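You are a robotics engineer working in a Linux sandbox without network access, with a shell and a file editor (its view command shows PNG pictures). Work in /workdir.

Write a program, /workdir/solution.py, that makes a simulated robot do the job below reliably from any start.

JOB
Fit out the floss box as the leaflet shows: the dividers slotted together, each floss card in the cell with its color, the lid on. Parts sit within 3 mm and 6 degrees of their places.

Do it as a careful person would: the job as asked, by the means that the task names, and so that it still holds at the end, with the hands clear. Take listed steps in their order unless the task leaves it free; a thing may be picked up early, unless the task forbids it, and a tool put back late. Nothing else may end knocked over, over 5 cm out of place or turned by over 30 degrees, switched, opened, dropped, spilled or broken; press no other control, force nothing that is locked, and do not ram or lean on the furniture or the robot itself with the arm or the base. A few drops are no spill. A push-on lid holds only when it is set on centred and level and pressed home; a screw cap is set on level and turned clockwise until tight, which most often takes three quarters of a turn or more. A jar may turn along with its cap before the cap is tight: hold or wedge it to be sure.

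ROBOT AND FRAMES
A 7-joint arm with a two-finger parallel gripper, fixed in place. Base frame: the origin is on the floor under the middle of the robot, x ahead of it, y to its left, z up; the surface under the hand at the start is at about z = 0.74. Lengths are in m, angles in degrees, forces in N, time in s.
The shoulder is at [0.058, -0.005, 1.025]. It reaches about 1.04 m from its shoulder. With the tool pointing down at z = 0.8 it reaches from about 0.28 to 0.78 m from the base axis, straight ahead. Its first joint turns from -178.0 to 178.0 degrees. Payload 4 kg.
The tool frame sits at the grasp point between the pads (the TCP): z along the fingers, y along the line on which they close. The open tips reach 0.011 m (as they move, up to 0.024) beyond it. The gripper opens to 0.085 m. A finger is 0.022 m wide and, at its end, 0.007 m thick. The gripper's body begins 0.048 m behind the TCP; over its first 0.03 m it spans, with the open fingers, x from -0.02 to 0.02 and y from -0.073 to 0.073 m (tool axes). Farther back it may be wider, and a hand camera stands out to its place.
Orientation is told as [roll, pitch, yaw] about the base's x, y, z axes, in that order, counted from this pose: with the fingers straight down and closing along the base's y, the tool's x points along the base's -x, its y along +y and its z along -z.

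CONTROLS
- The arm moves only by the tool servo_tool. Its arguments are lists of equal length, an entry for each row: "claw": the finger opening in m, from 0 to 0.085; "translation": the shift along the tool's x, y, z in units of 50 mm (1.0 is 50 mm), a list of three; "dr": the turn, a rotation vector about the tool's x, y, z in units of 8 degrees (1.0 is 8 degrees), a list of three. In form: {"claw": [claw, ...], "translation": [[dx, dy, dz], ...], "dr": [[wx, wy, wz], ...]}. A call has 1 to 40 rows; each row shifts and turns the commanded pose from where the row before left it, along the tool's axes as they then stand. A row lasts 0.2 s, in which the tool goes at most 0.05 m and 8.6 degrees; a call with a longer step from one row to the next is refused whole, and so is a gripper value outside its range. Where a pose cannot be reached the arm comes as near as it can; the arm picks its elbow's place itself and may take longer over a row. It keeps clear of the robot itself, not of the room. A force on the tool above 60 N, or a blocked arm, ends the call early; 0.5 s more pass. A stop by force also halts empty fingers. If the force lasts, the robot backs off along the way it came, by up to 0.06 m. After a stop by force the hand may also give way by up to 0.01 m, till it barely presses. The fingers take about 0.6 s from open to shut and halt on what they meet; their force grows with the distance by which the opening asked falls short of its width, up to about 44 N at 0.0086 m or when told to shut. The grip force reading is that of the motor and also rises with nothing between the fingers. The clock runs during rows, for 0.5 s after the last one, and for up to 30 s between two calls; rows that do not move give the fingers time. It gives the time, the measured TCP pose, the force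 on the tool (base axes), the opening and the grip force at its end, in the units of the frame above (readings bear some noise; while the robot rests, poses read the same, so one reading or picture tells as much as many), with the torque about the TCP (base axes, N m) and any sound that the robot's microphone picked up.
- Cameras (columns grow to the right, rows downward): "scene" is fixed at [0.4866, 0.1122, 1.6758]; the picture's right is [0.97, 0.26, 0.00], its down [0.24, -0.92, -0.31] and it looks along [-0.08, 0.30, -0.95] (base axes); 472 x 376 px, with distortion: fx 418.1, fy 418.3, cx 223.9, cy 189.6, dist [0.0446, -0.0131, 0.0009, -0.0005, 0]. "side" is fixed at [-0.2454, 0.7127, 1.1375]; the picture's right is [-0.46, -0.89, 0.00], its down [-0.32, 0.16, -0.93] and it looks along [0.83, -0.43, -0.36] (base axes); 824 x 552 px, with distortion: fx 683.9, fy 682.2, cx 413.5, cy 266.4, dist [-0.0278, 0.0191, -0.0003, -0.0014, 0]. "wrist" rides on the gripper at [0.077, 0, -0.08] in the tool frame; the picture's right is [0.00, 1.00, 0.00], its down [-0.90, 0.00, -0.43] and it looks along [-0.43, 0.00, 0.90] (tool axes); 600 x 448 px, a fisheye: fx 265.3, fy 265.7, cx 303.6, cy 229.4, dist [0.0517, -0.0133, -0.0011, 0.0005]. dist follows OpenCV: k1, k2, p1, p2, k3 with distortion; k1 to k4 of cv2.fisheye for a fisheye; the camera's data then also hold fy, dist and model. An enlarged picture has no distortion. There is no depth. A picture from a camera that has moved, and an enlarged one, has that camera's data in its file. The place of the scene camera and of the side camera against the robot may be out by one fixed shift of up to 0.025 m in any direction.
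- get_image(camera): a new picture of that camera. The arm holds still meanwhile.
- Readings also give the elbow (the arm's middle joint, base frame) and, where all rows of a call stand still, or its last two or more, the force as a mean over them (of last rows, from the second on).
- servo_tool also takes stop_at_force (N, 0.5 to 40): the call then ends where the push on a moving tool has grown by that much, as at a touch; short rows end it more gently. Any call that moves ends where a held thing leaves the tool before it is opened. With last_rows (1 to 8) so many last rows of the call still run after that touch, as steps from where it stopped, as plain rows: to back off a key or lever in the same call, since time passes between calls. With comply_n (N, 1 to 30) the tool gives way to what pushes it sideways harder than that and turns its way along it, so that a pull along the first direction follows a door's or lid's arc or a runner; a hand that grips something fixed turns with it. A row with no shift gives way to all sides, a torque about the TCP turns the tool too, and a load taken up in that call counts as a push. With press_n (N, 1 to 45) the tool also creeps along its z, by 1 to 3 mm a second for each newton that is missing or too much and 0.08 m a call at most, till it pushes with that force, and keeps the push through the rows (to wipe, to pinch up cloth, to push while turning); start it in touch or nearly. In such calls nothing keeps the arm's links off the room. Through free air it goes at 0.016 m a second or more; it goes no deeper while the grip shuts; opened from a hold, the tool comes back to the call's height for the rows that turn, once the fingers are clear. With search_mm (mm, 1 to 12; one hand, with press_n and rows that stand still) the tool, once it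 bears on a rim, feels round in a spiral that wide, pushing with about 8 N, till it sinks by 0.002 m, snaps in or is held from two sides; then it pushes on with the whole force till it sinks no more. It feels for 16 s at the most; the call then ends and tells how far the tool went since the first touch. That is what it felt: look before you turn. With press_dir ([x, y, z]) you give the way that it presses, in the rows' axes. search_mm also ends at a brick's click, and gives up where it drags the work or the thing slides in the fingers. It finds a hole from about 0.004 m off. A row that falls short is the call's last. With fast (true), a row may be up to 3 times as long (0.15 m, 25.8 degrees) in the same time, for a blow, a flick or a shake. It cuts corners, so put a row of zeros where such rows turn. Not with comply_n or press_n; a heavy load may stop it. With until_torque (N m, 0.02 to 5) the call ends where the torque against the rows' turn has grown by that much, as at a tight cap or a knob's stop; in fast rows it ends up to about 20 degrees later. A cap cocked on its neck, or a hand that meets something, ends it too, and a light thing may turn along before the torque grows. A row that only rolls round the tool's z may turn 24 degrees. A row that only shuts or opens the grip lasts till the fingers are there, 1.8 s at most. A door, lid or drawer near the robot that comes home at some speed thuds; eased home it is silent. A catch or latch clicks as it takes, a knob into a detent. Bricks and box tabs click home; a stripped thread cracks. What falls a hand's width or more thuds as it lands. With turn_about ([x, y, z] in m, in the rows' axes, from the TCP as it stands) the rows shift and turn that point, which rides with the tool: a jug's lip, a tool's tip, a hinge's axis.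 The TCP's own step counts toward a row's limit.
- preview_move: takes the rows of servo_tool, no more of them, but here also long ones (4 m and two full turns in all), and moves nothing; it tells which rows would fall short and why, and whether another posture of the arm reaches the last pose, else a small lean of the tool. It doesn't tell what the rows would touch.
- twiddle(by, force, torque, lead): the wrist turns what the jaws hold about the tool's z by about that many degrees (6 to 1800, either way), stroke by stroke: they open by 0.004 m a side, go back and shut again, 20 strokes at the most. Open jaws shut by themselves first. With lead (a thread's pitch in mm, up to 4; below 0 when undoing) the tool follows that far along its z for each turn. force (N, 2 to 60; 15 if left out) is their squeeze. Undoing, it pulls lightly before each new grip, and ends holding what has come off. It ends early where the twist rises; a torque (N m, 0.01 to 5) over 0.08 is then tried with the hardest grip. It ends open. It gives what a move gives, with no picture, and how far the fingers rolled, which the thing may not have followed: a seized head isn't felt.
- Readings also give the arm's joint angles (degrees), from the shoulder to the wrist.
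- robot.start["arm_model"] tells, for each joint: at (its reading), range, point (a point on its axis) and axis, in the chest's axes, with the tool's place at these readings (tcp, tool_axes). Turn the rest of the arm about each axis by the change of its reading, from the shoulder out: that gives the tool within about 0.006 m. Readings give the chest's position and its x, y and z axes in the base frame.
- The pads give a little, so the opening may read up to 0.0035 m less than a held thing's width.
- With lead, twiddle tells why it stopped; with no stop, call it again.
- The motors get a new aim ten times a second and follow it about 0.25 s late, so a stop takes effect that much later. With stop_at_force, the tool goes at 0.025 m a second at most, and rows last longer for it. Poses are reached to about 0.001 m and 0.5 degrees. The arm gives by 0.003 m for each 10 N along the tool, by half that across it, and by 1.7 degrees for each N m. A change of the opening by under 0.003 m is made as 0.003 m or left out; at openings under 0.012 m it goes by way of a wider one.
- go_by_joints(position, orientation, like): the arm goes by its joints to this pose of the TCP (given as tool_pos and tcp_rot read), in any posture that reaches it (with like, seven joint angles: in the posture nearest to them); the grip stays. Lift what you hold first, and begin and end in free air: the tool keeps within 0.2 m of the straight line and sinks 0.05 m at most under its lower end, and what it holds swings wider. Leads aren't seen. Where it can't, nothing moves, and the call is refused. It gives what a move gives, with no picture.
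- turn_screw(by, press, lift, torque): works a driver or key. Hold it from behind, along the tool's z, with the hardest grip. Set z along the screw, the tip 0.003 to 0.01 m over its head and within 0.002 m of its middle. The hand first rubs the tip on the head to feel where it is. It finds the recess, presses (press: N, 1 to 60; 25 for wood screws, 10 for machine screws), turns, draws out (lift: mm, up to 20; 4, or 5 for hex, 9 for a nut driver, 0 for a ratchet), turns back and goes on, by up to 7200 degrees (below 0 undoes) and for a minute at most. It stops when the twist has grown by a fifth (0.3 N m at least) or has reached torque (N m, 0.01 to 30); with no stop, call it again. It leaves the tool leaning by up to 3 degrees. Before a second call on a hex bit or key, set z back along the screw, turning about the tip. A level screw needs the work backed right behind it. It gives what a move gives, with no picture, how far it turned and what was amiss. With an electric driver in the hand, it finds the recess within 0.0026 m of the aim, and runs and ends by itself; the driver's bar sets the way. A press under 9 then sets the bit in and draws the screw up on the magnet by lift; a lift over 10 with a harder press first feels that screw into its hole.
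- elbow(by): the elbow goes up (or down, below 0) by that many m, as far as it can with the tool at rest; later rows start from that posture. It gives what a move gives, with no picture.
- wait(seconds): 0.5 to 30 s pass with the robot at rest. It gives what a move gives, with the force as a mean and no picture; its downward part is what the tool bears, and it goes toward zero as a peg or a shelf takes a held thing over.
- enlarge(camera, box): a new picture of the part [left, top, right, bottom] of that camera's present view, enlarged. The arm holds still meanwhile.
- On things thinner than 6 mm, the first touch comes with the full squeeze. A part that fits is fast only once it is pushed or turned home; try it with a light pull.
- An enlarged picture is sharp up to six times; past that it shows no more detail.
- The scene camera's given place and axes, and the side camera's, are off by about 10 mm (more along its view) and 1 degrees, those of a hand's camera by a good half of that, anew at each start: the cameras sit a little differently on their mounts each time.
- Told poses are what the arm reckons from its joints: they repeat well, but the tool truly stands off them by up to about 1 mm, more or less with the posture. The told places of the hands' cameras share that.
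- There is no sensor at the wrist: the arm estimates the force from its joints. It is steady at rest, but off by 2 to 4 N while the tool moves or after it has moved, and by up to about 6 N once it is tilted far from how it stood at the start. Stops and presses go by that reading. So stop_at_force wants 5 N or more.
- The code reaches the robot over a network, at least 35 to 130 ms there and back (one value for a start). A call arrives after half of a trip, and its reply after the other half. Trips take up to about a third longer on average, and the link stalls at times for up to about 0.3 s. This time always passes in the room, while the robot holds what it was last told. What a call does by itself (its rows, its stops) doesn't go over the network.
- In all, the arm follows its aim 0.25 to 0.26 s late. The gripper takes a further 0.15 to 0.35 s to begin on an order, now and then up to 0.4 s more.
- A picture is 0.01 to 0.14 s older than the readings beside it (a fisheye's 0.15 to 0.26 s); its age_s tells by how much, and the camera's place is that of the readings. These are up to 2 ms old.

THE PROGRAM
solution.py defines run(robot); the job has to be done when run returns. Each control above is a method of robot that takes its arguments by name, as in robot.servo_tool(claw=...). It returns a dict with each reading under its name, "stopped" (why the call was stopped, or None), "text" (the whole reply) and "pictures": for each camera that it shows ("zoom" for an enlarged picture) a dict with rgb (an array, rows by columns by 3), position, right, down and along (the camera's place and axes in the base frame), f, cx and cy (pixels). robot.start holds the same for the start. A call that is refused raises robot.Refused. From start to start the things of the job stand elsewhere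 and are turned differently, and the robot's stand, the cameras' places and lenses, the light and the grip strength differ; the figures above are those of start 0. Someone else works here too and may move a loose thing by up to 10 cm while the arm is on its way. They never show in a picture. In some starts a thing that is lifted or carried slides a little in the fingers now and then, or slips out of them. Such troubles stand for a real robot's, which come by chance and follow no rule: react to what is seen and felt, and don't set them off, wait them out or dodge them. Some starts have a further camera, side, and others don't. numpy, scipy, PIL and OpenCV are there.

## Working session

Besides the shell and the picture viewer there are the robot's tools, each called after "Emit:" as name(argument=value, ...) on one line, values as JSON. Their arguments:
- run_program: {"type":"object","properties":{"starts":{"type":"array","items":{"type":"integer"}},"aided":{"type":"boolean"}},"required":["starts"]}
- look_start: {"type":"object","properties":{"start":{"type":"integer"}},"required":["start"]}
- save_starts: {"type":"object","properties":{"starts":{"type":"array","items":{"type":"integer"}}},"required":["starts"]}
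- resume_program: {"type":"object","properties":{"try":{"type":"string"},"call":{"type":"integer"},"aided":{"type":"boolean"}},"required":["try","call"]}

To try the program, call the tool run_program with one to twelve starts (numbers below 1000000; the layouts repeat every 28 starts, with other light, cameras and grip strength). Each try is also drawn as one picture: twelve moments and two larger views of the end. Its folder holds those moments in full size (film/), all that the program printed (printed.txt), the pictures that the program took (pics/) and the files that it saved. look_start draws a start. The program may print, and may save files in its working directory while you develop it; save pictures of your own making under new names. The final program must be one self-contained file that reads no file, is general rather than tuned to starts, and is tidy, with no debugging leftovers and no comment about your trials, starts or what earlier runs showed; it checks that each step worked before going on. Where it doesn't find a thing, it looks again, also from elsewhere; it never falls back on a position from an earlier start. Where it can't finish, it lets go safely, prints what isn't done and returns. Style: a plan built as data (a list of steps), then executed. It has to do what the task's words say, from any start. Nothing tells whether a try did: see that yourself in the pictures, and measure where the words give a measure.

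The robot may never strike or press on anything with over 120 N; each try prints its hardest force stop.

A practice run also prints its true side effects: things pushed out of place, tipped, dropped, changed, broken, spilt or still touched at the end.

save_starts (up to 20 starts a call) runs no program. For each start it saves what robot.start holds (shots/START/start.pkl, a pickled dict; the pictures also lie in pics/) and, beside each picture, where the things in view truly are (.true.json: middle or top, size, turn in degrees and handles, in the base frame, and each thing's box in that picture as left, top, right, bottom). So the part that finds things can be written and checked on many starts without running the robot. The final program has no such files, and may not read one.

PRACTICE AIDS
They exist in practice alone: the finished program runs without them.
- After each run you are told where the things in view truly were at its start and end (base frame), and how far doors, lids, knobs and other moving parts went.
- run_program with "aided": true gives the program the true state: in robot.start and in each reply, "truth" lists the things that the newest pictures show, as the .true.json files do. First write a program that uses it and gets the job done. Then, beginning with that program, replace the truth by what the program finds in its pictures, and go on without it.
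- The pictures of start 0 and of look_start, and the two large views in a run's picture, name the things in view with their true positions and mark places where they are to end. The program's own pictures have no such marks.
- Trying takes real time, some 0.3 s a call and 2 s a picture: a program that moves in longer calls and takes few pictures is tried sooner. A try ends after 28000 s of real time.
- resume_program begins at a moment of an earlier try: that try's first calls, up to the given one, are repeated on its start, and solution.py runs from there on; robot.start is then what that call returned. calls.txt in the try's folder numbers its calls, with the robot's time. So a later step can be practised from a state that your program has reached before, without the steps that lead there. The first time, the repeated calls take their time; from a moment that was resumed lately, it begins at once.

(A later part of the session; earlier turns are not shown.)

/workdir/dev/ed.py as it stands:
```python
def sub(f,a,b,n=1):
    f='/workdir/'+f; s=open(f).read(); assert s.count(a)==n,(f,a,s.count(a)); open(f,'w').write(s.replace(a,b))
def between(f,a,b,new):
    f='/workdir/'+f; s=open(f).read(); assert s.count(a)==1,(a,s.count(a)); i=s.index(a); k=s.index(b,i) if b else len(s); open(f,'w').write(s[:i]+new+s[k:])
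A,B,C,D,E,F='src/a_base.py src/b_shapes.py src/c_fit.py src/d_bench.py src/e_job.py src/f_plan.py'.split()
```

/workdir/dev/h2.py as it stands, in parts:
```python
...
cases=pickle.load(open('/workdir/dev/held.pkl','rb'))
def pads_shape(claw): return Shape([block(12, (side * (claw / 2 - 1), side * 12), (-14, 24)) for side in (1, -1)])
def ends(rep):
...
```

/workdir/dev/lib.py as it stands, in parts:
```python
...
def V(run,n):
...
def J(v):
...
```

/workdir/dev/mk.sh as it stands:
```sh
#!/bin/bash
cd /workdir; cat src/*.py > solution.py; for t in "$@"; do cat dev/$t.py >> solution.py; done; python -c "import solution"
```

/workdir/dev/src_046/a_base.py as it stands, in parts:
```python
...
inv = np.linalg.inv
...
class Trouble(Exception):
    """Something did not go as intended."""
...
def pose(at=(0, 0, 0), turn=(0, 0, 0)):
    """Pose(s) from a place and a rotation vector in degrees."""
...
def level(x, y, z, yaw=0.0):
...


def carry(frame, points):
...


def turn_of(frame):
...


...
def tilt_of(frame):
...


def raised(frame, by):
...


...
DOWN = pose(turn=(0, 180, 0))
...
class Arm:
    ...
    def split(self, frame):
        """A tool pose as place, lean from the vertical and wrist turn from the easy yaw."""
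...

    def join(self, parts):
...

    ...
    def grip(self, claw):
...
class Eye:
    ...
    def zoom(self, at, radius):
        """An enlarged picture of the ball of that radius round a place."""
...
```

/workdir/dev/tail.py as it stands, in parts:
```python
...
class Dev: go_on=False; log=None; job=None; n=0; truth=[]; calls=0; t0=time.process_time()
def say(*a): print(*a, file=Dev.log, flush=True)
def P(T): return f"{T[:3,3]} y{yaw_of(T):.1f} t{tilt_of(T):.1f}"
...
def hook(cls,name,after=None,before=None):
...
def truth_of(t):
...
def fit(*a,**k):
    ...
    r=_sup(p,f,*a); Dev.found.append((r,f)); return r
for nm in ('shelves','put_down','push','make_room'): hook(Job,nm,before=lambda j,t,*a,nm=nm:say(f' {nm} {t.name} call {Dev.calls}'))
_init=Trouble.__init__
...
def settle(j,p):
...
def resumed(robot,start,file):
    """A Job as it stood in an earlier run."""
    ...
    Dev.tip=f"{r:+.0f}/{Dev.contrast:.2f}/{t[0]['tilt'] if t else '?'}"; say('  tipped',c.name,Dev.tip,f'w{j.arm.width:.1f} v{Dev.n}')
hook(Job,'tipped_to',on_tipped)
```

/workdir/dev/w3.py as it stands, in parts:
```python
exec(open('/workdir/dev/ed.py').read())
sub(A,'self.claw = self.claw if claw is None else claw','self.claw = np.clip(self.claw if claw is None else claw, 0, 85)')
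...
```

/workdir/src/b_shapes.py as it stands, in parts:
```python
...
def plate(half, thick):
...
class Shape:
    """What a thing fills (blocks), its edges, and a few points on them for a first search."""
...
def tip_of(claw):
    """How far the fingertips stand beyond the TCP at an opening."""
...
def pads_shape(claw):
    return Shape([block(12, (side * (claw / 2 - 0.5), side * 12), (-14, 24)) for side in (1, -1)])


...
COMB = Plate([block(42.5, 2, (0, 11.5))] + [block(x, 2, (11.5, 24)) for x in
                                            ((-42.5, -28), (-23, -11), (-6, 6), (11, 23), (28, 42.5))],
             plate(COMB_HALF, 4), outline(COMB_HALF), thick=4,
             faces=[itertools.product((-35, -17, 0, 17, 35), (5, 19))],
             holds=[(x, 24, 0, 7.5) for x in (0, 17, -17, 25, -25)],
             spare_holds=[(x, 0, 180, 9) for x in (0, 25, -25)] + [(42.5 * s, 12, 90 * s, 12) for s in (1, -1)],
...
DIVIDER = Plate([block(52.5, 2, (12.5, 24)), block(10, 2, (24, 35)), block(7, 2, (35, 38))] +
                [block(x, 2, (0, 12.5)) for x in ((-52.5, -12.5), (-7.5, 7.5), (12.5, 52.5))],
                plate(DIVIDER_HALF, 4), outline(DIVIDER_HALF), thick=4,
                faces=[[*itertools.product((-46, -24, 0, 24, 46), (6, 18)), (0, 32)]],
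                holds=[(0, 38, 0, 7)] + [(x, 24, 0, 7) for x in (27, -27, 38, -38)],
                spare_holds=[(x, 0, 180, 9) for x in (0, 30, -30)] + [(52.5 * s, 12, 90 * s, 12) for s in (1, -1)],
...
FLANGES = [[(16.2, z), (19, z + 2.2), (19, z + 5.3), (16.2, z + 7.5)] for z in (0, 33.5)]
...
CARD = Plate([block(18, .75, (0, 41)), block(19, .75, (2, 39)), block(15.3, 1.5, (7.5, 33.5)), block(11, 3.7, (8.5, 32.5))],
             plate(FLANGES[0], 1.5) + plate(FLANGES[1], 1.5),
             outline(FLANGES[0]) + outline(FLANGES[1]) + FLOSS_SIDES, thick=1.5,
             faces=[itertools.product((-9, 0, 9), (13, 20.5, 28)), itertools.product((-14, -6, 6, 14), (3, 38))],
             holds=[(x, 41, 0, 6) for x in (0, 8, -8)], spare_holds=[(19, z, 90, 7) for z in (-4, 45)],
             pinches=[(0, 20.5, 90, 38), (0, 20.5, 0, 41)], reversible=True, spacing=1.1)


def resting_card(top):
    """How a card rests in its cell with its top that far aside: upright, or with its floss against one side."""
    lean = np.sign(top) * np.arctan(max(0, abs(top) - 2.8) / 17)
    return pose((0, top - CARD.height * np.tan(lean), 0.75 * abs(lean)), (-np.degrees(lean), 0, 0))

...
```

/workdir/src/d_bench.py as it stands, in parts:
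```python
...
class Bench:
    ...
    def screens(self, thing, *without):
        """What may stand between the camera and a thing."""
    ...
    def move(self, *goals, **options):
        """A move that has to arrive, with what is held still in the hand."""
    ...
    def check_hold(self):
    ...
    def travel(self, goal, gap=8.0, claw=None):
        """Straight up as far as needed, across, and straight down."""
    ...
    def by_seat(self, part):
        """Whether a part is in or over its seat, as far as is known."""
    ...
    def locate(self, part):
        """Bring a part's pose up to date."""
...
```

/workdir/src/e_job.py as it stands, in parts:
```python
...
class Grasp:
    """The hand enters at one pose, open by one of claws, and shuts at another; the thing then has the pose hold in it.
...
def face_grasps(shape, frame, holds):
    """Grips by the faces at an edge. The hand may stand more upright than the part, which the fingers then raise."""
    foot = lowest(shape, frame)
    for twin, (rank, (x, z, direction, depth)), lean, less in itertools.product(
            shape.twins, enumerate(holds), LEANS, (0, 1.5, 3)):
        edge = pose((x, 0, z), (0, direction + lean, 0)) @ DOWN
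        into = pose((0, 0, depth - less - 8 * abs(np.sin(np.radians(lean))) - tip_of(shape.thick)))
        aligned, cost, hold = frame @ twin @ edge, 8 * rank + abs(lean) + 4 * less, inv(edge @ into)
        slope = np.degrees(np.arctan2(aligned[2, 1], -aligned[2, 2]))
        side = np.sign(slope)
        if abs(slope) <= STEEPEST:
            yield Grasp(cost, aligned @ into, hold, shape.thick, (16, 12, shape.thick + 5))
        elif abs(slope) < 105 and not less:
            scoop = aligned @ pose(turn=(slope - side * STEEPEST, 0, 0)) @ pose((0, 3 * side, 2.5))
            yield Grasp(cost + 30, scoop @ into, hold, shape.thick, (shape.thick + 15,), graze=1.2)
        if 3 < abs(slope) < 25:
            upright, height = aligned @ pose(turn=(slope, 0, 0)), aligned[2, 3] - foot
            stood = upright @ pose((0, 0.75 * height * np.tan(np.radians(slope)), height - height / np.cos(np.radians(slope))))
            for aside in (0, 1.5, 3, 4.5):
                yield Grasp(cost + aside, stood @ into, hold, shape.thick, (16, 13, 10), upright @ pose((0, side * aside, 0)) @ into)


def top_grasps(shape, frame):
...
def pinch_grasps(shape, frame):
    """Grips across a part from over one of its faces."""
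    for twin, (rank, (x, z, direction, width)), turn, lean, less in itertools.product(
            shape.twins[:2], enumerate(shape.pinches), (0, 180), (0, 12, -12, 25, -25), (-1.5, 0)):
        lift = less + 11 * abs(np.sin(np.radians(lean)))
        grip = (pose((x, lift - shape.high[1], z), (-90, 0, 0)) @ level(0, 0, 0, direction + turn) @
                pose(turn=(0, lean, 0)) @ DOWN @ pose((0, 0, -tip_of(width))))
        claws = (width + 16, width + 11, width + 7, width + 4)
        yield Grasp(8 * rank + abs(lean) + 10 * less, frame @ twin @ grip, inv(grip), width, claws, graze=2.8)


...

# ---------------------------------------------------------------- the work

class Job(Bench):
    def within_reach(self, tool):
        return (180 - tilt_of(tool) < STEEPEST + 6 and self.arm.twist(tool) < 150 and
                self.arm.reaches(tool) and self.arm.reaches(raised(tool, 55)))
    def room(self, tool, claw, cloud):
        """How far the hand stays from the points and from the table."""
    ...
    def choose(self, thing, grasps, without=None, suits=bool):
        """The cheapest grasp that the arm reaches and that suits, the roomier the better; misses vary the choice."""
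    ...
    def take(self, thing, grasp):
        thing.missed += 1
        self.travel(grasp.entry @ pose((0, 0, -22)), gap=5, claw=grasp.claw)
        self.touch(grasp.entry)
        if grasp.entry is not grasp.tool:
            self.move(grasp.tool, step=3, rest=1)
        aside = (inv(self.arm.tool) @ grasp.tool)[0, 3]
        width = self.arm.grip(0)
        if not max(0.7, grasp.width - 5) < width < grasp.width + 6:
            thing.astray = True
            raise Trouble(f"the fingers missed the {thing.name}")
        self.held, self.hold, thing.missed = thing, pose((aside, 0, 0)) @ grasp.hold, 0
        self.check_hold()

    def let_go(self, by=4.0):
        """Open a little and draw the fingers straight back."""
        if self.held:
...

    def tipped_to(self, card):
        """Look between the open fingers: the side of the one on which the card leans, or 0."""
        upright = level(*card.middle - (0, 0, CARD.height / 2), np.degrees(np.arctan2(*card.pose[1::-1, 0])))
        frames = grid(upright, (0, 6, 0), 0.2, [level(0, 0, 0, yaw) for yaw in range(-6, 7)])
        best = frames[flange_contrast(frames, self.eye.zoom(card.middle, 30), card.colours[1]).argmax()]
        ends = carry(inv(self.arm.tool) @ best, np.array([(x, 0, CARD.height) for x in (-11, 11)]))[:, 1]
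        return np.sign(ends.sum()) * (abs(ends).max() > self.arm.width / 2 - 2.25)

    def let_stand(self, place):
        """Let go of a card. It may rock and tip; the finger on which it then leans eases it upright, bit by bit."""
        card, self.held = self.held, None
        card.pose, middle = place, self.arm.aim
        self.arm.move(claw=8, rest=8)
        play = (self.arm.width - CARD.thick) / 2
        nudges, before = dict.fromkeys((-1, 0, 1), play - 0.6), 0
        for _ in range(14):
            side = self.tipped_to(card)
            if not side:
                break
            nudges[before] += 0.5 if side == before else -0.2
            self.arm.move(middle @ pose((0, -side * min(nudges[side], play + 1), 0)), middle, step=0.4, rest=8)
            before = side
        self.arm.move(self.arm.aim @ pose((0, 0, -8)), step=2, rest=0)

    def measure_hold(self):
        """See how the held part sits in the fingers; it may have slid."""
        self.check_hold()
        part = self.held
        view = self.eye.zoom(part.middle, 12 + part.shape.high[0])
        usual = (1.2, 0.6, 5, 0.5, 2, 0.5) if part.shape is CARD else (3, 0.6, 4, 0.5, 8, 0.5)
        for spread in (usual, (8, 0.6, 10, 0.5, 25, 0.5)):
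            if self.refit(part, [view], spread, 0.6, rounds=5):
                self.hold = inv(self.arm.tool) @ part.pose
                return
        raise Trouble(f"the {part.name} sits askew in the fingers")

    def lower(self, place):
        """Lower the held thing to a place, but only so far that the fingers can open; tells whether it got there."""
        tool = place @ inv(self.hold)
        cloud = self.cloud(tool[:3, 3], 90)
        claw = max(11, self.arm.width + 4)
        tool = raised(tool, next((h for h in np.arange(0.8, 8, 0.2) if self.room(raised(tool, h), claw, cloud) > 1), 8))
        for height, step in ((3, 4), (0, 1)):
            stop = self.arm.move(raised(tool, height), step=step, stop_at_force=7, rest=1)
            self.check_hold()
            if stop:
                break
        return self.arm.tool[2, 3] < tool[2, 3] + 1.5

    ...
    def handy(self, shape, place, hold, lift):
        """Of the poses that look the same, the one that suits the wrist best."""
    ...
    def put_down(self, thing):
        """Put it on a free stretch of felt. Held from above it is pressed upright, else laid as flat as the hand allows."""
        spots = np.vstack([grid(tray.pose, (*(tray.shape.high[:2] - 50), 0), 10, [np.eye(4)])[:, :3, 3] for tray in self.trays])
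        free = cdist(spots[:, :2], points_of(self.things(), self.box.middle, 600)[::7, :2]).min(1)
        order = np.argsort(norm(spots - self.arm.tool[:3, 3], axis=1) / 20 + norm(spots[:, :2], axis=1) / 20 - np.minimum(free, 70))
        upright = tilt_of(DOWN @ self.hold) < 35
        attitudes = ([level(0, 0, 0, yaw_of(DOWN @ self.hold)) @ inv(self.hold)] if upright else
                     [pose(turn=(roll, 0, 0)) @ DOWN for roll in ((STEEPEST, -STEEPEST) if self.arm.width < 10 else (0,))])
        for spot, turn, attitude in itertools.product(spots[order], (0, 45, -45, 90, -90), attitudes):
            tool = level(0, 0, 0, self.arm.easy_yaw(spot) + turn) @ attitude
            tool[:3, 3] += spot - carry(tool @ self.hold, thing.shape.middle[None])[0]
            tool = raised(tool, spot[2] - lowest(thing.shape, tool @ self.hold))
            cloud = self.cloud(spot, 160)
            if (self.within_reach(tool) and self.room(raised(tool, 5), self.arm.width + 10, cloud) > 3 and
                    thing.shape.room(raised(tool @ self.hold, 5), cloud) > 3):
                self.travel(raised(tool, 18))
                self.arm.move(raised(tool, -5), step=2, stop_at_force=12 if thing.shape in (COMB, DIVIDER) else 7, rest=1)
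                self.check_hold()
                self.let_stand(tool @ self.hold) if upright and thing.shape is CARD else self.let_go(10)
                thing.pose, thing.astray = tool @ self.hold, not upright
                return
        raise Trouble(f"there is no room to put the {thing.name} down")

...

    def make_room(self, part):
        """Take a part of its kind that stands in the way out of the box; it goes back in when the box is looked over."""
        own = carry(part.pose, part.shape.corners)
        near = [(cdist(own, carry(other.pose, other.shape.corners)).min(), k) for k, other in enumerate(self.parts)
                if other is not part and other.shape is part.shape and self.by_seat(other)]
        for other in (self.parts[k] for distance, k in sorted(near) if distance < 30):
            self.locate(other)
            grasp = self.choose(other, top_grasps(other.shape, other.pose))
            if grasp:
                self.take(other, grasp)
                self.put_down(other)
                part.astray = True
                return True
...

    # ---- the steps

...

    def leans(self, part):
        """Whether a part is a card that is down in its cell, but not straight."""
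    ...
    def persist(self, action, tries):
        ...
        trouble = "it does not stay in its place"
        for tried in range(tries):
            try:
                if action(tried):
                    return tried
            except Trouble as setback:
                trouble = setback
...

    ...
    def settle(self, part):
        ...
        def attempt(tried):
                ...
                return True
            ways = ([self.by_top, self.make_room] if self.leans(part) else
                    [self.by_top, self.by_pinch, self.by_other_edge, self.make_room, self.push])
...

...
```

```bash
cd /workdir; cp -r src dev/src_052; python - <<'EOF'
exec(open('/workdir/dev/ed.py').read())
sub(B,"(side * (claw / 2 - 0.5), side * 12)","(side * (claw / 2 - 1), side * 12)")
sub(B,'''pinches=[(0, 20.5, 90, 38), (0, 20.5, 0, 41)], reversible=True, spacing=1.1)
''','''pinches=[(0, 20.5, 90, 38), (0, 20.5, 0, 41)], reversible=True, spacing=1.1)

# In the hand a card is seen edge on, where only the tips of its flanges tell how it has turned about the grip.
FLANGE_TIPS = [((s * x, -.75, z), (s * x, .75, z)) for _, (x, z), *_ in FLANGES for s in (1, -1)]
HELD_CARD = Shape(CARD.blocks, plate(FLANGES[0], 1.5) + plate(FLANGES[1], 1.5) + 4 * FLANGE_TIPS, spacing=1.1, lengthwise=2)
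HELD_CARD.middle = np.array([0, 0, 38.0])
''')
between(E,"    def let_stand(self, place):","    def lower(self, place):",'''    def let_stand(self, place):
        """Let go of a card. It may rock and tip against a finger; then it is gripped, hung straight and let go anew."""
        card, self.held = self.held, None
        card.pose, tool = place, self.arm.aim
        self.arm.move(claw=8, rest=6)
        for _ in range(12):
            if not self.has_tipped(card):
                break
            self.arm.grip(0)
            self.arm.move(raised(tool, 2), tool, step=1.5, rest=1)
            self.arm.move(claw=8, rest=6)
        self.arm.move(self.arm.aim @ pose((0, 0, -8)), step=2, rest=0)

    def measure_hold(self):
        """See how the held part sits in the fingers; it may have slid."""
        self.check_hold()
        part = self.held
        view = self.eye.zoom(part.middle, 12 + part.shape.high[0])
        shape, along, turn = (HELD_CARD, 1, 6) if part.shape is CARD else (part.shape, 3, 8)
        for spread in ((along, 0.6, 4, 0.5, turn, 0.5), (8, 0.6, 10, 0.5, 25, 0.5)):
            frame, quality = fit(shape, part.pose, [view], spread, self.screens(part), rounds=5)
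            if quality > 0.6:
                part.pose, self.hold = frame, inv(self.arm.tool) @ frame
                return
        raise Trouble(f"the {part.name} sits askew in the fingers")

''')
sub(E,'''    def tipped_to(self, card):
        """Look between the open fingers: the side of the one on which the card leans, or 0."""''','''    def has_tipped(self, card):
        """Look between the open fingers, whether the card leans on one of them."""''')
sub(E,"return np.sign(ends.sum()) * (abs(ends).max() > self.arm.width / 2 - 2.25)","return abs(ends).max() > self.arm.width / 2 - 2.25")
sub(E,'''            self.check_hold()
            if stop:
                break
        return self.arm.tool''','''            self.check_hold()
            if stop and self.held.shape is not CARD:  # a card's slanted corner only eases the box aside
                break
        return self.arm.tool''')
sub(E,'''            for aside in (0, 1.5, 3, 4.5):
                yield Grasp(cost + aside, stood @ into, hold, shape.thick, (16, 13, 10), upright @ pose((0, side * aside, 0)) @ into)''',
'''            for aside in (0, 1.5, 3, 4.5):
                entry = upright @ pose((0, side * aside, 0)) @ into
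                yield Grasp(cost + aside, stood @ into, hold, shape.thick, (16, 13, 10, 8), entry, graze=less / 3)''')
sub(E,'''        claws = (width + 16, width + 11, width + 7, width + 4)
        yield Grasp(8 * rank + abs(lean) + 10 * less, frame @ twin @ grip, inv(grip), width, claws, graze=2.8)''',
'''        low_ends = carry(grip, np.array([(6 * np.sign(lean), side * (width / 2 - 2), tip_of(width)) for side in (1, -1)]))
        if not lean or max(shape.room(np.eye(4), end[None] * (1, 0, 1)) for end in low_ends) < 0.5:
            claws = (width + 16, width + 11, width + 7, width + 4)
            yield Grasp(8 * rank + abs(lean) + 10 * less, frame @ twin @ grip, inv(grip), width, claws, graze=2.8)''')
sub(E,"self.arm.move(raised(tool, -5), step=2, stop_at_force=12","self.arm.move(raised(tool, -12), step=2, stop_at_force=12")
sub('dev/tail.py',"hook(Job,'tipped_to',on_tipped)","""hook(Job,'has_tipped',on_tipped)
hook(Job,'measure_hold',lambda j,r:say(f'  refit {j.held.name} v[{Dev.n}] q{Dev.last[1]:.2f} True {P(j.held.pose)} d{(inv(Dev.h0)@j.hold)[:3,3]}{turn_of(inv(Dev.h0)@j.hold)}',truth_of(j.held)),lambda j:setattr(Dev,'h0',j.hold))""")
EOF
cat > dev/w1.py <<'EOF'
exec(open('/workdir/dev/lib.py').read())
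for sh in (COMB,DIVIDER,CARD):
    T=pose((400,0,760),(90,0,0)); G=list(pinch_grasps(sh,T)); print(len(G))
    if sh is DIVIDER:
        for g in G[:len(G)//2]:
            if g.width==20:
                c=carry(inv(g.hold),np.array([(11,0,24),(-11,0,24)])); print(g.cost,c[np.argmax(c[:,1])],end='; ')
v=V('052_start19',226); j=J(v); j.arm.__class__.width=85
cards={p.name[:3]:p for p in j.parts if p.shape is CARD}
row=[p for p in j.parts if p.shape is CARD and p.seat[1,3]<0]; row.sort(key=lambda p:p.seat[0,3]); print([p.name for p in row])
for p in row: p.seat=level(*p.seat[:3,3],-90)   # y across = box x
c=row[2]
for nb in (-5.5,-4,-2.8,-1.5,0,5.5):
    out=[]
    for top in (2.7,4,5,6,7,8):
        for p in row: p.pose=j.box.pose@p.seat
        c.pose=j.box.pose@c.seat@resting_card(top); row[3].pose=j.box.pose@row[3].seat@resting_card(nb)
        g=j.choose(c,top_grasps(CARD,c.pose))
        out.append('-' if not g else f'{g.cost:.0f}/c{g.claw}/l{180-tilt_of(g.tool):.0f}/{"up" if g.entry is not g.tool else "al"}/d{41+24-inv(g.hold)[2,3]:.1f}')
    print(nb,*out)
EOF
python dev/w1.py
```

```text
184
224
25.0 [ 0.   -3.65 26.  ]; 40 [ 0.   -2.15 26.  ]; 37.0 [ 0.    0.93 26.21]; 52 [ 0.    2.43 26.21]; 50.0 [ 0.    5.66 26.97]; 65 [ 0.    7.16 26.97]; 25.0 [ 0.   -3.65 26.  ]; 40 [ 0.   -2.15 26.  ]; 37.0 [ 0.    0.93 26.21]; 52 [ 0.    2.43 26.21]; 50.0 [ 0.    5.66 26.97]; 65 [ 0.    7.16 26.97]; 80
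['black card', 'grey card', 'pink card', 'purple card', 'blue card']
-5.5 - - - - - -
-4 - - - - - -
-2.8 48/c6.5/l0/al/d3.2 - - - - -
-1.5 48/c6.5/l0/al/d3.2 32/c8/l0/up/d3.2 43/c10/l0/up/d3.2 - - -
0 48/c6.5/l0/al/d3.2 31/c8/l0/up/d3.2 34/c8/l0/up/d3.2 41/c8/l0/up/d3.2 52/c10/l0/up/d3.2 -
5.5 6/c6.5/l0/al/d4.7 9/c6.5/l4/al/d4.7 21/c8/l0/up/d6.2 31/c8/l0/up/d3.2 40/c10/l0/up/d3.2 56/c8/l6/up/d2.5
```

```bash
cd /workdir; python - <<'EOF'
exec(open('/workdir/dev/ed.py').read())
sub(E,"(6 * np.sign(lean), side","(-6 * np.sign(lean), side")
between(E,"    def make_room(self, part):","    # ---- the steps",'''    def tip_over(self, card):
        """Where no finger gets between a leaning card and the next, draw its top the other way under the shut fingers."""
        seat = self.handy(CARD, self.box.pose @ card.seat, DOWN, 60)
        _, aside, height = max(carry(inv(seat) @ card.pose, np.array([(0, 0, 0), (0, 0, CARD.height)])), key=lambda p: p[2])
        tool = seat @ level(0, aside - 4 * np.sign(aside), height + tip_of(0)) @ DOWN
        self.travel(raised(tool, 8), gap=5, claw=0)
        self.arm.move(raised(tool, -1.5), step=1, stop_at_force=8, rest=1)
        end = self.arm.aim @ pose((0, -aside - 2 * np.sign(aside), 0))
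        self.arm.move(end, raised(end, 6), step=1.5, rest=0)
        return True

    def make_room(self, part):
        """Take a part of its kind that stands in the way out of the box; it goes back in when the box is looked over."""
        own = KDTree(carry(part.pose, part.shape.skin))
        near = [(own.query(carry(other.pose, other.shape.skin))[0].min(), k) for k, other in enumerate(self.parts)
                if other is not part and other.shape is part.shape and self.by_seat(other)]
        for other in (self.parts[k] for distance, k in sorted(near) if distance < (5 if part.shape is CARD else 18)):
            self.locate(other)
            grasp = self.choose(other, top_grasps(other.shape, other.pose))
            if grasp:
                self.take(other, grasp)
                self.put_down(other)
                part.astray = True
                return True
        return False

''')
sub(E,'''            ways = ([self.by_top, self.make_room] if self.leans(part) else''','''            ways = ([self.by_top, self.tip_over] if self.leans(part) else''')
sub(E,'''        for tried in range(tries):
            try:
                if action(tried):''','''        for tried in range(tries):
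            if self.arm.reading["time"] > PATIENCE:
                raise Trouble("it takes too long")
            try:
                if action(tried):''')
sub(E,'''# ---------------------------------------------------------------- the work
''','''# ---------------------------------------------------------------- the work

PATIENCE = 3000  # seconds

''')
sub('dev/tail.py',"('shelves','put_down','push','make_room')","('shelves','put_down','push','make_room','tip_over')")
EOF
python dev/w1.py | sed -n 3p | cut -c1-200
cat > dev/x10.py <<'EOF'
def run(robot):
    j=resumed(robot,23,'052_start23/v59.pkl'); a=j.arm
    c=[p for p in j.parts if p.name=='teal card'][0]; home=a.aim.copy(); S=c.pose.copy()
    def see():
        j.locate(c); return f"{(inv(j.box.pose@c.seat)@c.pose@pose((0,0,41)))[1,3]:+.1f}"+truth_of(c).split(' tt')[-1].join('()')
    try:
        a.move(claw=8,rest=3); a.move(home@pose((0,-4,0)),step=2); a.move(raised(a.aim,12),step=3); c.pose=S
        out=[see()]
        for k in range(5):
            j.tip_over(c); out.append(see())
        say('res',*out)
        for k in range(3):
            if not j.leans(c): j.tip_over(c)
            out=[see()]; c0=Dev.calls; j.settle(c); say('res settle',*out,see(),Dev.calls-c0)
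    except Exception: say(traceback.format_exc())
EOF
dev/mk.sh tail x10
```

```text
25.0 [ 0.   -3.65 26.  ]; 40 [ 0.   -2.15 26.  ]; 37.0 [-0.    0.93 47.79]; 52 [-0.    2.43 47.79]; 50.0 [-0.    5.66 47.03]; 65 [-0.    7.16 47.03]; 25.0 [ 0.   -3.65 26.  ]; 40 [ 0.   -2.15 26.  ]; 
```

Emit:
resume_program(try="052_start23", call=182, aided=true)

```text
start 23: the program ran to its end; ended at 439 s after 104 calls; force stops 0; side effects: none; picture: runs/056_start23/film.png
truly, at the start (base frame, m): floss box middle [0.524, 0.494, 0.758], turned 44.0 degrees; comb strip middle [0.666, 0.184, 0.762], turned 45.0 degrees; comb strip middle [0.696, 0.154, 0.762], turned 45.0 degrees; tab divider middle [0.546, 0.305, 0.769], turned -45.0 degrees; tab divider middle [0.576, 0.275, 0.769], turned -45.0 degrees; tab divider middle [0.605, 0.245, 0.769], turned -45.0 degrees; tab divider middle [0.635, 0.215, 0.769], turned -45.0 degrees; floss card middle [0.372, 0.639, 0.77], turned -45.0 degrees; floss card middle [0.273, 0.604, 0.77], turned -45.0 degrees; floss card middle [0.437, 0.574, 0.77], turned -45.0 degrees; floss card middle [0.307, 0.704, 0.77], turned -45.0 degrees; floss card middle [0.338, 0.539, 0.77], turned -45.0 degrees; floss card middle [0.305, 0.572, 0.77], turned -45.0 degrees; floss card middle [0.405, 0.606, 0.77], turned -45.0 degrees; floss card middle [0.37, 0.507, 0.77], turned -45.0 degrees; floss card middle [0.34, 0.671, 0.77], turned -45.0 degrees
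truly, at the end (base frame, m): floss box middle [0.525, 0.494, 0.758], turned 43.0 degrees; comb strip middle [0.518, 0.502, 0.76], turned 43.0 degrees; comb strip middle [0.532, 0.487, 0.76], turned 43.0 degrees; tab divider middle [0.544, 0.512, 0.767], turned 44.0 degrees; tab divider middle [0.531, 0.5, 0.767], turned 43.0 degrees; tab divider middle [0.518, 0.489, 0.767], turned 43.0 degrees; tab divider middle [0.506, 0.477, 0.767], turned 44.0 degrees; floss card middle [0.372, 0.639, 0.77], turned -45.0 degrees; floss card middle [0.273, 0.604, 0.77], turned -45.0 degrees; floss card middle [0.437, 0.574, 0.77], turned -45.0 degrees; floss card middle [0.307, 0.704, 0.77], turned -45.0 degrees; floss card middle [0.527, 0.541, 0.769], turned -137.0 degrees; floss card middle [0.305, 0.572, 0.77], turned -45.0 degrees; floss card middle [0.405, 0.606, 0.77], turned -45.0 degrees; floss card middle [0.37, 0.507, 0.77], turned -45.0 degrees; floss card middle [0.34, 0.671, 0.77], turned -45.0 degrees
```

```bash
cd /workdir; grep -E "^res|Trace|Error|tipped|take|TROUBLE|stopped" runs/056_start23/log.txt | cut -c1-150; grep -A3 -m2 tip_over runs/056_start23/log.txt | cut -c1-150
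```

```text
res -0.2(0) +4.0(6) -0.2(0) +4.0(6) -4.2(5) +4.0(6)
 take teal card w1.5 lean 7 cost 9 claw 16 scoop False
  tipped teal card +0/0.53/0 w8.1 v9
res settle +4.0(6) -1.0(0) 15
 take teal card w1.5 lean 12 cost 9 claw 16 scoop False
  tipped teal card +0/0.51/0 w8.1 v14
res settle +5.6(10) +0.5(0) 15
 take teal card w1.5 lean 12 cost 15 claw 16 scoop True
  tipped teal card +1/0.35/6 w8.1 v19
  tipped teal card +1/0.37/6 w8.1 v20
  tipped teal card +0/0.46/0 w8.1 v21
res settle -4.5(7) +0.3(0) 24
 tip_over teal card call 6
    move c7 t318.1 [525.  538.3 821.5] [-0.4 -0.1 -0.  84.1] e[-0.1 -0.2  0.4] w0.0 j[-7 23  7 86 83] F[-1.2, -1.5, 0.2]  
    move c8 t320.9 [525.7 538.6 812.7] [-0.3 -0.1 -0.  84.1] e[0.6 0.1 1.1] w0.0 j[-7 24  7 84 83] F[-0.4, 0.4, 5.5]  
  TILT c9 servo_tool tea -1.5/6
--
 tip_over teal card call 12
    move c13 t326.2 [528.  541.4 820.7] [-0.1  0.   0.  84.2] e[ 0.2 -0.3 -0.4] w0.0 j[-7 20  7 87 83] F[-0.6, 1.7, 2.1]  
    move c14 t329.0 [528.2 541.4 813. ] [-0.1  0.   0.  84.2] e[ 0.4 -0.3  1.4] w0.0 j[-7 21  7 86 83] F[-0.4, 0.7, 3.9]  
  TILT c15 servo_tool tea +1.4/1
```

```bash
cd /workdir; for d in runs/047* runs/052*; do echo $d $(grep -c . $d/calls.txt) calls $(tail -1 $d/calls.txt | cut -d' ' -f2) s $(grep END $d/log.txt) views $(ls $d/v*.pkl | wc -l) $(stat -c %y $d/v1.pkl | cut -c12-19) $(stat -c %y $d/log.txt | cut -c12-19) $(stat -c %y $d/film.png | cut -c12-19); done; nproc; free -g | head -2; df -h /workdir | tail -1; du -sh runs
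```

```text
runs/047_start11 669 calls 1036.3 s END cpu 130 views 232 10:02:21 10:20:05 00:00:00
runs/047_start14 533 calls 716.3 s END cpu 68 views 184 10:02:18 10:13:58 00:00:00
runs/047_start19 563 calls 1593.5 s END cpu 735 views 193 10:02:24 10:33:06 00:00:00
runs/047_start20 537 calls 784.8 s END cpu 80 views 182 10:02:24 10:15:24 00:00:00
runs/052_start11 470 calls 734.5 s END cpu 63 views 164 11:01:27 11:19:51 00:00:00
runs/052_start19 3554 calls 7135.4 s END cpu 1577 views 1251 11:01:34 13:15:49 00:00:00
runs/052_start23 630 calls 1141.5 s END cpu 88 views 224 11:01:32 11:28:22 00:00:00
runs/052_start24 625 calls 1154.8 s END cpu 239 views 223 11:02:39 11:29:06 00:00:00
runs/052_start26 5927 calls 11097.5 s END cpu 2714 views 2039 11:02:30 14:39:59 00:00:00
runs/052_start27 546 calls 835.7 s END cpu 107 views 190 11:01:33 11:22:31 00:00:00
2
               total        used        free      shared  buff/cache   available
Mem:               3           0           2           0           0           3
/dev/vda        252G   12G   71G  14% /
9.5G	runs
```

Emit:
run_program(starts=[29,30,31,32,33,34,35,36], aided=true)

```text
start 29: the program ran to its end; ended at 28 s after 17 calls; force stops 0; side effects: none; picture: runs/057_start29/film.png
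truly, at the start (base frame, m): floss box middle [0.581, 0.299, 0.758], turned -136.0 degrees; comb strip middle [0.692, 0.002, 0.762], turned 44.0 degrees; comb strip middle [0.721, -0.028, 0.762], turned 44.0 degrees; tab divider middle [0.573, 0.124, 0.769], turned -46.0 degrees; tab divider middle [0.603, 0.094, 0.769], turned -46.0 degrees; tab divider middle [0.632, 0.064, 0.769], turned -46.0 degrees; tab divider middle [0.661, 0.034, 0.769], turned -46.0 degrees; floss card middle [0.408, 0.462, 0.77], turned -45.0 degrees; floss card middle [0.308, 0.427, 0.77], turned -45.0 degrees; floss card middle [0.473, 0.397, 0.77], turned -45.0 degrees; floss card middle [0.343, 0.527, 0.77], turned -45.0 degrees; floss card middle [0.373, 0.362, 0.77], turned -45.0 degrees; floss card middle [0.34, 0.395, 0.77], turned -45.0 degrees; floss card middle [0.44, 0.43, 0.77], turned -45.0 degrees; floss card middle [0.406, 0.33, 0.77], turned -45.0 degrees; floss card middle [0.375, 0.495, 0.77], turned -45.0 degrees
truly, at the end (base frame, m): floss box middle [0.581, 0.299, 0.758], turned -136.0 degrees; comb strip middle [0.692, 0.002, 0.762], turned 44.0 degrees; comb strip middle [0.721, -0.028, 0.762], turned 44.0 degrees; tab divider middle [0.573, 0.124, 0.769], turned -46.0 degrees; tab divider middle [0.603, 0.094, 0.769], turned -46.0 degrees; tab divider middle [0.632, 0.064, 0.769], turned -46.0 degrees; tab divider middle [0.661, 0.034, 0.769], turned -46.0 degrees; floss card middle [0.408, 0.462, 0.77], turned -45.0 degrees; floss card middle [0.308, 0.427, 0.77], turned -45.0 degrees; floss card middle [0.473, 0.397, 0.77], turned -45.0 degrees; floss card middle [0.343, 0.527, 0.77], turned -45.0 degrees; floss card middle [0.373, 0.362, 0.77],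 turned -45.0 degrees; floss card middle [0.34, 0.395, 0.77], turned -45.0 degrees; floss card middle [0.44, 0.43, 0.77], turned -45.0 degrees; floss card middle [0.406, 0.33, 0.77], turned -45.0 degrees; floss card middle [0.375, 0.495, 0.77], turned -45.0 degrees
Stopped at 'find the box and the parts': row 10 steps farther than a row can; nothing moved. Not done: find the box and the parts, comb strips, tab dividers, first row of cards, second row of cards, lid

start 30: the program ran to its end; ended at 1156 s after 822 calls; force stops 0; side effects: none; picture: runs/057_start30/film.png
truly, at the start (base frame, m): floss box middle [0.541, 0.414, 0.758], turned -45.0 degrees; comb strip middle [0.699, 0.14, 0.762], turned 44.0 degrees; comb strip middle [0.728, 0.11, 0.762], turned 44.0 degrees; tab divider middle [0.58, 0.261, 0.769], turned -46.0 degrees; tab divider middle [0.609, 0.231, 0.769], turned -46.0 degrees; tab divider middle [0.639, 0.201, 0.769], turned -46.0 degrees; tab divider middle [0.668, 0.171, 0.769], turned -46.0 degrees; floss card middle [0.408, 0.604, 0.77], turned -45.0 degrees; floss card middle [0.308, 0.569, 0.77], turned -45.0 degrees; floss card middle [0.473, 0.538, 0.77], turned -45.0 degrees; floss card middle [0.343, 0.669, 0.77], turned -45.0 degrees; floss card middle [0.373, 0.504, 0.77], turned -45.0 degrees; floss card middle [0.34, 0.536, 0.77], turned -45.0 degrees; floss card middle [0.44, 0.571, 0.77], turned -45.0 degrees; floss card middle [0.406, 0.471, 0.77], turned -45.0 degrees; floss card middle [0.375, 0.636, 0.77], turned -45.0 degrees
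truly, at the end (base frame, m): floss box middle [0.539, 0.416, 0.758], turned -42.0 degrees; comb strip middle [0.546, 0.423, 0.76], turned -43.0 degrees; comb strip middle [0.532, 0.409, 0.76], turned -42.0 degrees; tab divider middle [0.52, 0.433, 0.767], turned -44.0 degrees; tab divider middle [0.532, 0.422, 0.767], turned -43.0 degrees; tab divider middle [0.545, 0.411, 0.767], turned -44.0 degrees; tab divider middle [0.558, 0.399, 0.767], turned -45.0 degrees; floss card middle [0.536, 0.463, 0.769], turned -42.0 degrees; floss card middle [0.549, 0.451, 0.769], turned 138.0 degrees; floss card middle [0.561, 0.441, 0.769], turned -42.0 degrees; floss card middle [0.573, 0.429, 0.769], turned -42.0 degrees; floss card middle [0.586, 0.417, 0.769], turned -42.0 degrees; floss card middle [0.492, 0.414, 0.769], turned -41.0 degrees; floss card middle [0.505, 0.403, 0.769], turned -42.0 degrees; floss card middle [0.517, 0.392, 0.769], turned -42.0 degrees; floss card middle [0.53, 0.382, 0.769], turned -42.0 degrees
The floss box is fitted out and closed.

start 31: the program ran to its end; ended at 2009 s after 1168 calls; force stops 0; side effects: none; picture: runs/057_start31/film.png
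truly, at the start (base frame, m): floss box middle [0.48, 0.404, 0.758], turned 117.0 degrees; comb strip middle [0.654, 0.18, 0.762], turned 45.0 degrees; comb strip middle [0.684, 0.15, 0.762], turned 45.0 degrees; tab divider middle [0.534, 0.3, 0.769], turned -45.0 degrees; tab divider middle [0.564, 0.27, 0.769], turned -45.0 degrees; tab divider middle [0.594, 0.241, 0.769], turned -45.0 degrees; tab divider middle [0.623, 0.211, 0.769], turned -45.0 degrees; floss card middle [0.372, 0.639, 0.77], turned -45.0 degrees; floss card middle [0.273, 0.604, 0.77], turned -45.0 degrees; floss card middle [0.437, 0.574, 0.77], turned -45.0 degrees; floss card middle [0.307, 0.704, 0.77], turned -45.0 degrees; floss card middle [0.338, 0.539, 0.77], turned -45.0 degrees; floss card middle [0.305, 0.572, 0.77], turned -45.0 degrees; floss card middle [0.405, 0.606, 0.77], turned -45.0 degrees; floss card middle [0.37, 0.507, 0.77], turned -45.0 degrees; floss card middle [0.34, 0.671, 0.77], turned -45.0 degrees
truly, at the end (base frame, m): floss box middle [0.495, 0.409, 0.758], turned 117.0 degrees; comb strip middle [0.486, 0.404, 0.76], turned 117.0 degrees; comb strip middle [0.504, 0.414, 0.76], turned 117.0 degrees; tab divider middle [0.483, 0.432, 0.767], turned -65.0 degrees; tab divider middle [0.491, 0.417, 0.768], turned -63.0 degrees; tab divider middle [0.499, 0.401, 0.767], turned -61.0 degrees; tab divider middle [0.507, 0.386, 0.767], turned -61.0 degrees; floss card middle [0.63, 0.358, 0.77], turned -58.0 degrees; floss card middle [0.704, 0.237, 0.754], turned -23.0 degrees; floss card middle [0.466, 0.396, 0.768], turned -62.0 degrees; floss card middle [0.459, 0.411, 0.768], turned -63.0 degrees; floss card middle [0.451, 0.424, 0.769], turned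 -62.0 degrees; floss card middle [0.305, 0.572, 0.77], turned -45.0 degrees; floss card middle [0.405, 0.606, 0.77], turned -45.0 degrees; floss card middle [0.37, 0.507, 0.77], turned -45.0 degrees; floss card middle [0.34, 0.671, 0.77], turned -45.0 degrees
Stopped at 'first row of cards': there is no room to take the green card. Not done: first row of cards, second row of cards, lid

start 32: the program ran to its end; ended at 3035 s after 669 calls; force stops 0; side effects: none; picture: runs/057_start32/film.png
truly, at the start (base frame, m): floss box middle [0.488, 0.416, 0.758], turned 124.0 degrees; comb strip middle [0.655, 0.176, 0.762], turned 46.0 degrees; comb strip middle [0.685, 0.146, 0.762], turned 46.0 degrees; tab divider middle [0.533, 0.294, 0.769], turned -44.0 degrees; tab divider middle [0.563, 0.265, 0.769], turned -44.0 degrees; tab divider middle [0.593, 0.236, 0.769], turned -44.0 degrees; tab divider middle [0.624, 0.206, 0.769], turned -44.0 degrees; floss card middle [0.372, 0.639, 0.77], turned -45.0 degrees; floss card middle [0.273, 0.604, 0.77], turned -45.0 degrees; floss card middle [0.437, 0.574, 0.77], turned -45.0 degrees; floss card middle [0.307, 0.704, 0.77], turned -45.0 degrees; floss card middle [0.338, 0.539, 0.77], turned -45.0 degrees; floss card middle [0.305, 0.572, 0.77], turned -45.0 degrees; floss card middle [0.405, 0.606, 0.77], turned -45.0 degrees; floss card middle [0.37, 0.507, 0.77], turned -45.0 degrees; floss card middle [0.34, 0.671, 0.77], turned -45.0 degrees
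truly, at the end (base frame, m): floss box middle [0.489, 0.416, 0.758], turned 124.0 degrees; comb strip middle [0.481, 0.41, 0.76], turned 125.0 degrees; comb strip middle [0.497, 0.422, 0.76], turned 125.0 degrees; tab divider middle [0.528, 0.302, 0.771], turned -44.0 degrees; tab divider middle [0.563, 0.265, 0.769], turned -44.0 degrees; tab divider middle [0.593, 0.236, 0.769], turned -44.0 degrees; tab divider middle [0.623, 0.207, 0.769], turned -44.0 degrees; floss card middle [0.372, 0.639, 0.77], turned -45.0 degrees; floss card middle [0.273, 0.604, 0.77], turned -45.0 degrees; floss card middle [0.437, 0.574, 0.77], turned -45.0 degrees; floss card middle [0.307, 0.704, 0.77], turned -45.0 degrees; floss card middle [0.338, 0.539, 0.77], turned -45.0 degrees; floss card middle [0.305, 0.572, 0.77], turned -45.0 degrees; floss card middle [0.405, 0.606, 0.77], turned -45.0 degrees; floss card middle [0.37, 0.507, 0.77], turned -45.0 degrees; floss card middle [0.34, 0.671, 0.77], turned -45.0 degrees
Stopped at 'tab dividers': it takes too long. Not done: tab dividers, first row of cards, second row of cards, lid

start 33: the program ran to its end; ended at 2376 s after 1084 calls; force stops 0; side effects: none; picture: runs/057_start33/film.png
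truly, at the start (base frame, m): floss box middle [0.541, 0.343, 0.758], turned -45.0 degrees; comb strip middle [0.687, 0.07, 0.762], turned 44.0 degrees; comb strip middle [0.717, 0.04, 0.762], turned 44.0 degrees; tab divider middle [0.568, 0.191, 0.769], turned -46.0 degrees; tab divider middle [0.597, 0.161, 0.769], turned -46.0 degrees; tab divider middle [0.627, 0.131, 0.769], turned -46.0 degrees; tab divider middle [0.656, 0.101, 0.769], turned -46.0 degrees; floss card middle [0.408, 0.533, 0.77], turned -45.0 degrees; floss card middle [0.308, 0.498, 0.77], turned -45.0 degrees; floss card middle [0.473, 0.468, 0.77], turned -45.0 degrees; floss card middle [0.343, 0.598, 0.77], turned -45.0 degrees; floss card middle [0.373, 0.433, 0.77], turned -45.0 degrees; floss card middle [0.34, 0.466, 0.77], turned -45.0 degrees; floss card middle [0.44, 0.5, 0.77], turned -45.0 degrees; floss card middle [0.406, 0.401, 0.77], turned -45.0 degrees; floss card middle [0.375, 0.565, 0.77], turned -45.0 degrees
truly, at the end (base frame, m): floss box middle [0.539, 0.34, 0.758], turned -44.0 degrees; comb strip middle [0.545, 0.348, 0.761], turned -44.0 degrees; comb strip middle [0.532, 0.333, 0.76], turned -44.0 degrees; tab divider middle [0.52, 0.358, 0.767], turned -41.0 degrees; tab divider middle [0.533, 0.346, 0.767], turned -40.0 degrees; tab divider middle [0.545, 0.334, 0.768], turned -41.0 degrees; tab divider middle [0.557, 0.322, 0.767], turned -43.0 degrees; floss card middle [0.535, 0.389, 0.769], turned -44.0 degrees; floss card middle [0.781, 0.162, 0.795], turned -135.0 degrees; floss card middle [0.558, 0.364, 0.768], turned -40.0 degrees; floss card middle [0.779, 0.159, 0.787], turned 42.0 degrees; floss card middle [0.584, 0.342, 0.769], turned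 -44.0 degrees; floss card middle [0.34, 0.466, 0.77], turned -45.0 degrees; floss card middle [0.44, 0.5, 0.77], turned -45.0 degrees; floss card middle [0.406, 0.401, 0.77], turned -45.0 degrees; floss card middle [0.375, 0.565, 0.77], turned -45.0 degrees
Stopped at 'first row of cards': there is no room to take the yellow card. Not done: first row of cards, second row of cards, lid

start 34: the program ran to its end; ended at 3041 s after 1368 calls; force stops 0; side effects: none; picture: runs/057_start34/film.png
truly, at the start (base frame, m): floss box middle [0.551, 0.339, 0.758], turned 132.0 degrees; comb strip middle [0.725, 0.109, 0.762], turned 45.0 degrees; comb strip middle [0.755, 0.08, 0.762], turned 45.0 degrees; tab divider middle [0.605, 0.229, 0.769], turned -45.0 degrees; tab divider middle [0.635, 0.2, 0.769], turned -45.0 degrees; tab divider middle [0.664, 0.17, 0.769], turned -45.0 degrees; tab divider middle [0.694, 0.14, 0.769], turned -45.0 degrees; floss card middle [0.443, 0.568, 0.77], turned -45.0 degrees; floss card middle [0.343, 0.534, 0.77], turned -45.0 degrees; floss card middle [0.508, 0.503, 0.77], turned -45.0 degrees; floss card middle [0.378, 0.633, 0.77], turned -45.0 degrees; floss card middle [0.408, 0.468, 0.77], turned -45.0 degrees; floss card middle [0.376, 0.501, 0.77], turned -45.0 degrees; floss card middle [0.476, 0.536, 0.77], turned -45.0 degrees; floss card middle [0.441, 0.436, 0.77], turned -45.0 degrees; floss card middle [0.41, 0.601, 0.77], turned -45.0 degrees
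truly, at the end (base frame, m): floss box middle [0.558, 0.342, 0.758], turned 131.0 degrees; comb strip middle [0.565, 0.348, 0.76], turned -49.0 degrees; comb strip middle [0.551, 0.335, 0.76], turned -49.0 degrees; tab divider middle [0.541, 0.361, 0.767], turned -51.0 degrees; tab divider middle [0.552, 0.349, 0.768], turned -49.0 degrees; tab divider middle [0.564, 0.335, 0.767], turned -50.0 degrees; tab divider middle [0.575, 0.323, 0.768], turned -50.0 degrees; floss card middle [0.555, 0.296, 0.768], turned -50.0 degrees; floss card middle [0.546, 0.307, 0.769], turned 131.0 degrees; floss card middle [0.398, 0.417, 0.77], turned -39.0 degrees; floss card middle [0.523, 0.335, 0.768], turned -50.0 degrees; floss card middle [0.51, 0.347, 0.769], turned -48.0 degrees; floss card middle [0.376, 0.501, 0.77], turned -45.0 degrees; floss card middle [0.476, 0.536, 0.77], turned -45.0 degrees; floss card middle [0.441, 0.436, 0.77], turned -45.0 degrees; floss card middle [0.41, 0.601, 0.77], turned -45.0 degrees
Stopped at 'first row of cards': it takes too long. Not done: first row of cards, second row of cards, lid

start 35: the program ran to its end; ended at 3108 s after 1244 calls; force stops 0; side effects: none; picture: runs/057_start35/film.png
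truly, at the start (base frame, m): floss box middle [0.435, 0.378, 0.758], turned -45.0 degrees; comb strip middle [0.584, 0.109, 0.762], turned 45.0 degrees; comb strip middle [0.613, 0.08, 0.762], turned 45.0 degrees; tab divider middle [0.464, 0.229, 0.769], turned -45.0 degrees; tab divider middle [0.493, 0.2, 0.769], turned -45.0 degrees; tab divider middle [0.523, 0.17, 0.769], turned -45.0 degrees; tab divider middle [0.553, 0.14, 0.769], turned -45.0 degrees; floss card middle [0.302, 0.571, 0.77], turned -45.0 degrees; floss card middle [0.202, 0.536, 0.77], turned -45.0 degrees; floss card middle [0.367, 0.506, 0.77], turned -45.0 degrees; floss card middle [0.237, 0.636, 0.77], turned -45.0 degrees; floss card middle [0.267, 0.471, 0.77], turned -45.0 degrees; floss card middle [0.234, 0.504, 0.77], turned -45.0 degrees; floss card middle [0.334, 0.538, 0.77], turned -45.0 degrees; floss card middle [0.299, 0.439, 0.77], turned -45.0 degrees; floss card middle [0.269, 0.603, 0.77], turned -45.0 degrees
truly, at the end (base frame, m): floss box middle [0.454, 0.438, 0.758], turned -43.0 degrees; comb strip middle [0.461, 0.445, 0.761], turned 136.0 degrees; comb strip middle [0.447, 0.431, 0.76], turned 136.0 degrees; tab divider middle [0.436, 0.456, 0.768], turned -45.0 degrees; tab divider middle [0.448, 0.444, 0.767], turned -48.0 degrees; tab divider middle [0.46, 0.432, 0.768], turned -46.0 degrees; tab divider middle [0.473, 0.421, 0.767], turned -44.0 degrees; floss card middle [0.452, 0.485, 0.769], turned -44.0 degrees; floss card middle [0.464, 0.473, 0.769], turned -44.0 degrees; floss card middle [0.479, 0.46, 0.769], turned -45.0 degrees; floss card middle [0.489, 0.45, 0.769], turned -44.0 degrees; floss card middle [0.502, 0.438, 0.769], turned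 -44.0 degrees; floss card middle [0.408, 0.438, 0.769], turned -44.0 degrees; floss card middle [0.418, 0.428, 0.769], turned -44.0 degrees; floss card middle [0.431, 0.417, 0.768], turned -47.0 degrees; floss card middle [0.446, 0.401, 0.769], turned -44.0 degrees
Stopped at 'second row of cards': it takes too long. Not done: second row of cards, lid

start 36: the program ran to its end; ended at 3075 s after 1319 calls; force stops 0; side effects: none; picture: runs/057_start36/film.png
truly, at the start (base frame, m): floss box middle [0.506, 0.449, 0.758], turned -45.0 degrees; comb strip middle [0.654, 0.18, 0.762], turned 45.0 degrees; comb strip middle [0.684, 0.15, 0.762], turned 45.0 degrees; tab divider middle [0.534, 0.3, 0.769], turned -45.0 degrees; tab divider middle [0.564, 0.27, 0.769], turned -45.0 degrees; tab divider middle [0.594, 0.241, 0.769], turned -45.0 degrees; tab divider middle [0.623, 0.211, 0.769], turned -45.0 degrees; floss card middle [0.372, 0.639, 0.77], turned -45.0 degrees; floss card middle [0.273, 0.604, 0.77], turned -45.0 degrees; floss card middle [0.437, 0.574, 0.77], turned -45.0 degrees; floss card middle [0.307, 0.704, 0.77], turned -45.0 degrees; floss card middle [0.338, 0.539, 0.77], turned -45.0 degrees; floss card middle [0.305, 0.572, 0.77], turned -45.0 degrees; floss card middle [0.405, 0.606, 0.77], turned -45.0 degrees; floss card middle [0.37, 0.507, 0.77], turned -45.0 degrees; floss card middle [0.34, 0.671, 0.77], turned -45.0 degrees
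truly, at the end (base frame, m): floss box middle [0.495, 0.428, 0.758], turned -46.0 degrees; comb strip middle [0.502, 0.435, 0.761], turned 134.0 degrees; comb strip middle [0.487, 0.422, 0.76], turned 134.0 degrees; tab divider middle [0.477, 0.447, 0.767], turned -47.0 degrees; tab divider middle [0.489, 0.435, 0.768], turned -47.0 degrees; tab divider middle [0.5, 0.422, 0.768], turned -45.0 degrees; tab divider middle [0.512, 0.41, 0.768], turned -47.0 degrees; floss card middle [0.494, 0.477, 0.769], turned -46.0 degrees; floss card middle [0.508, 0.462, 0.769], turned -47.0 degrees; floss card middle [0.517, 0.451, 0.768], turned -46.0 degrees; floss card middle [0.528, 0.438, 0.768], turned -46.0 degrees; floss card middle [0.731, 0.233, 0.77], turned -71.0 degrees; floss card middle [0.305, 0.572, 0.77], turned -45.0 degrees; floss card middle [0.405, 0.606, 0.77], turned -45.0 degrees; floss card middle [0.37, 0.507, 0.77], turned -45.0 degrees; floss card middle [0.34, 0.671, 0.77], turned -45.0 degrees
Stopped at 'first row of cards': it takes too long. Not done: first row of cards, second row of cards, lid
```

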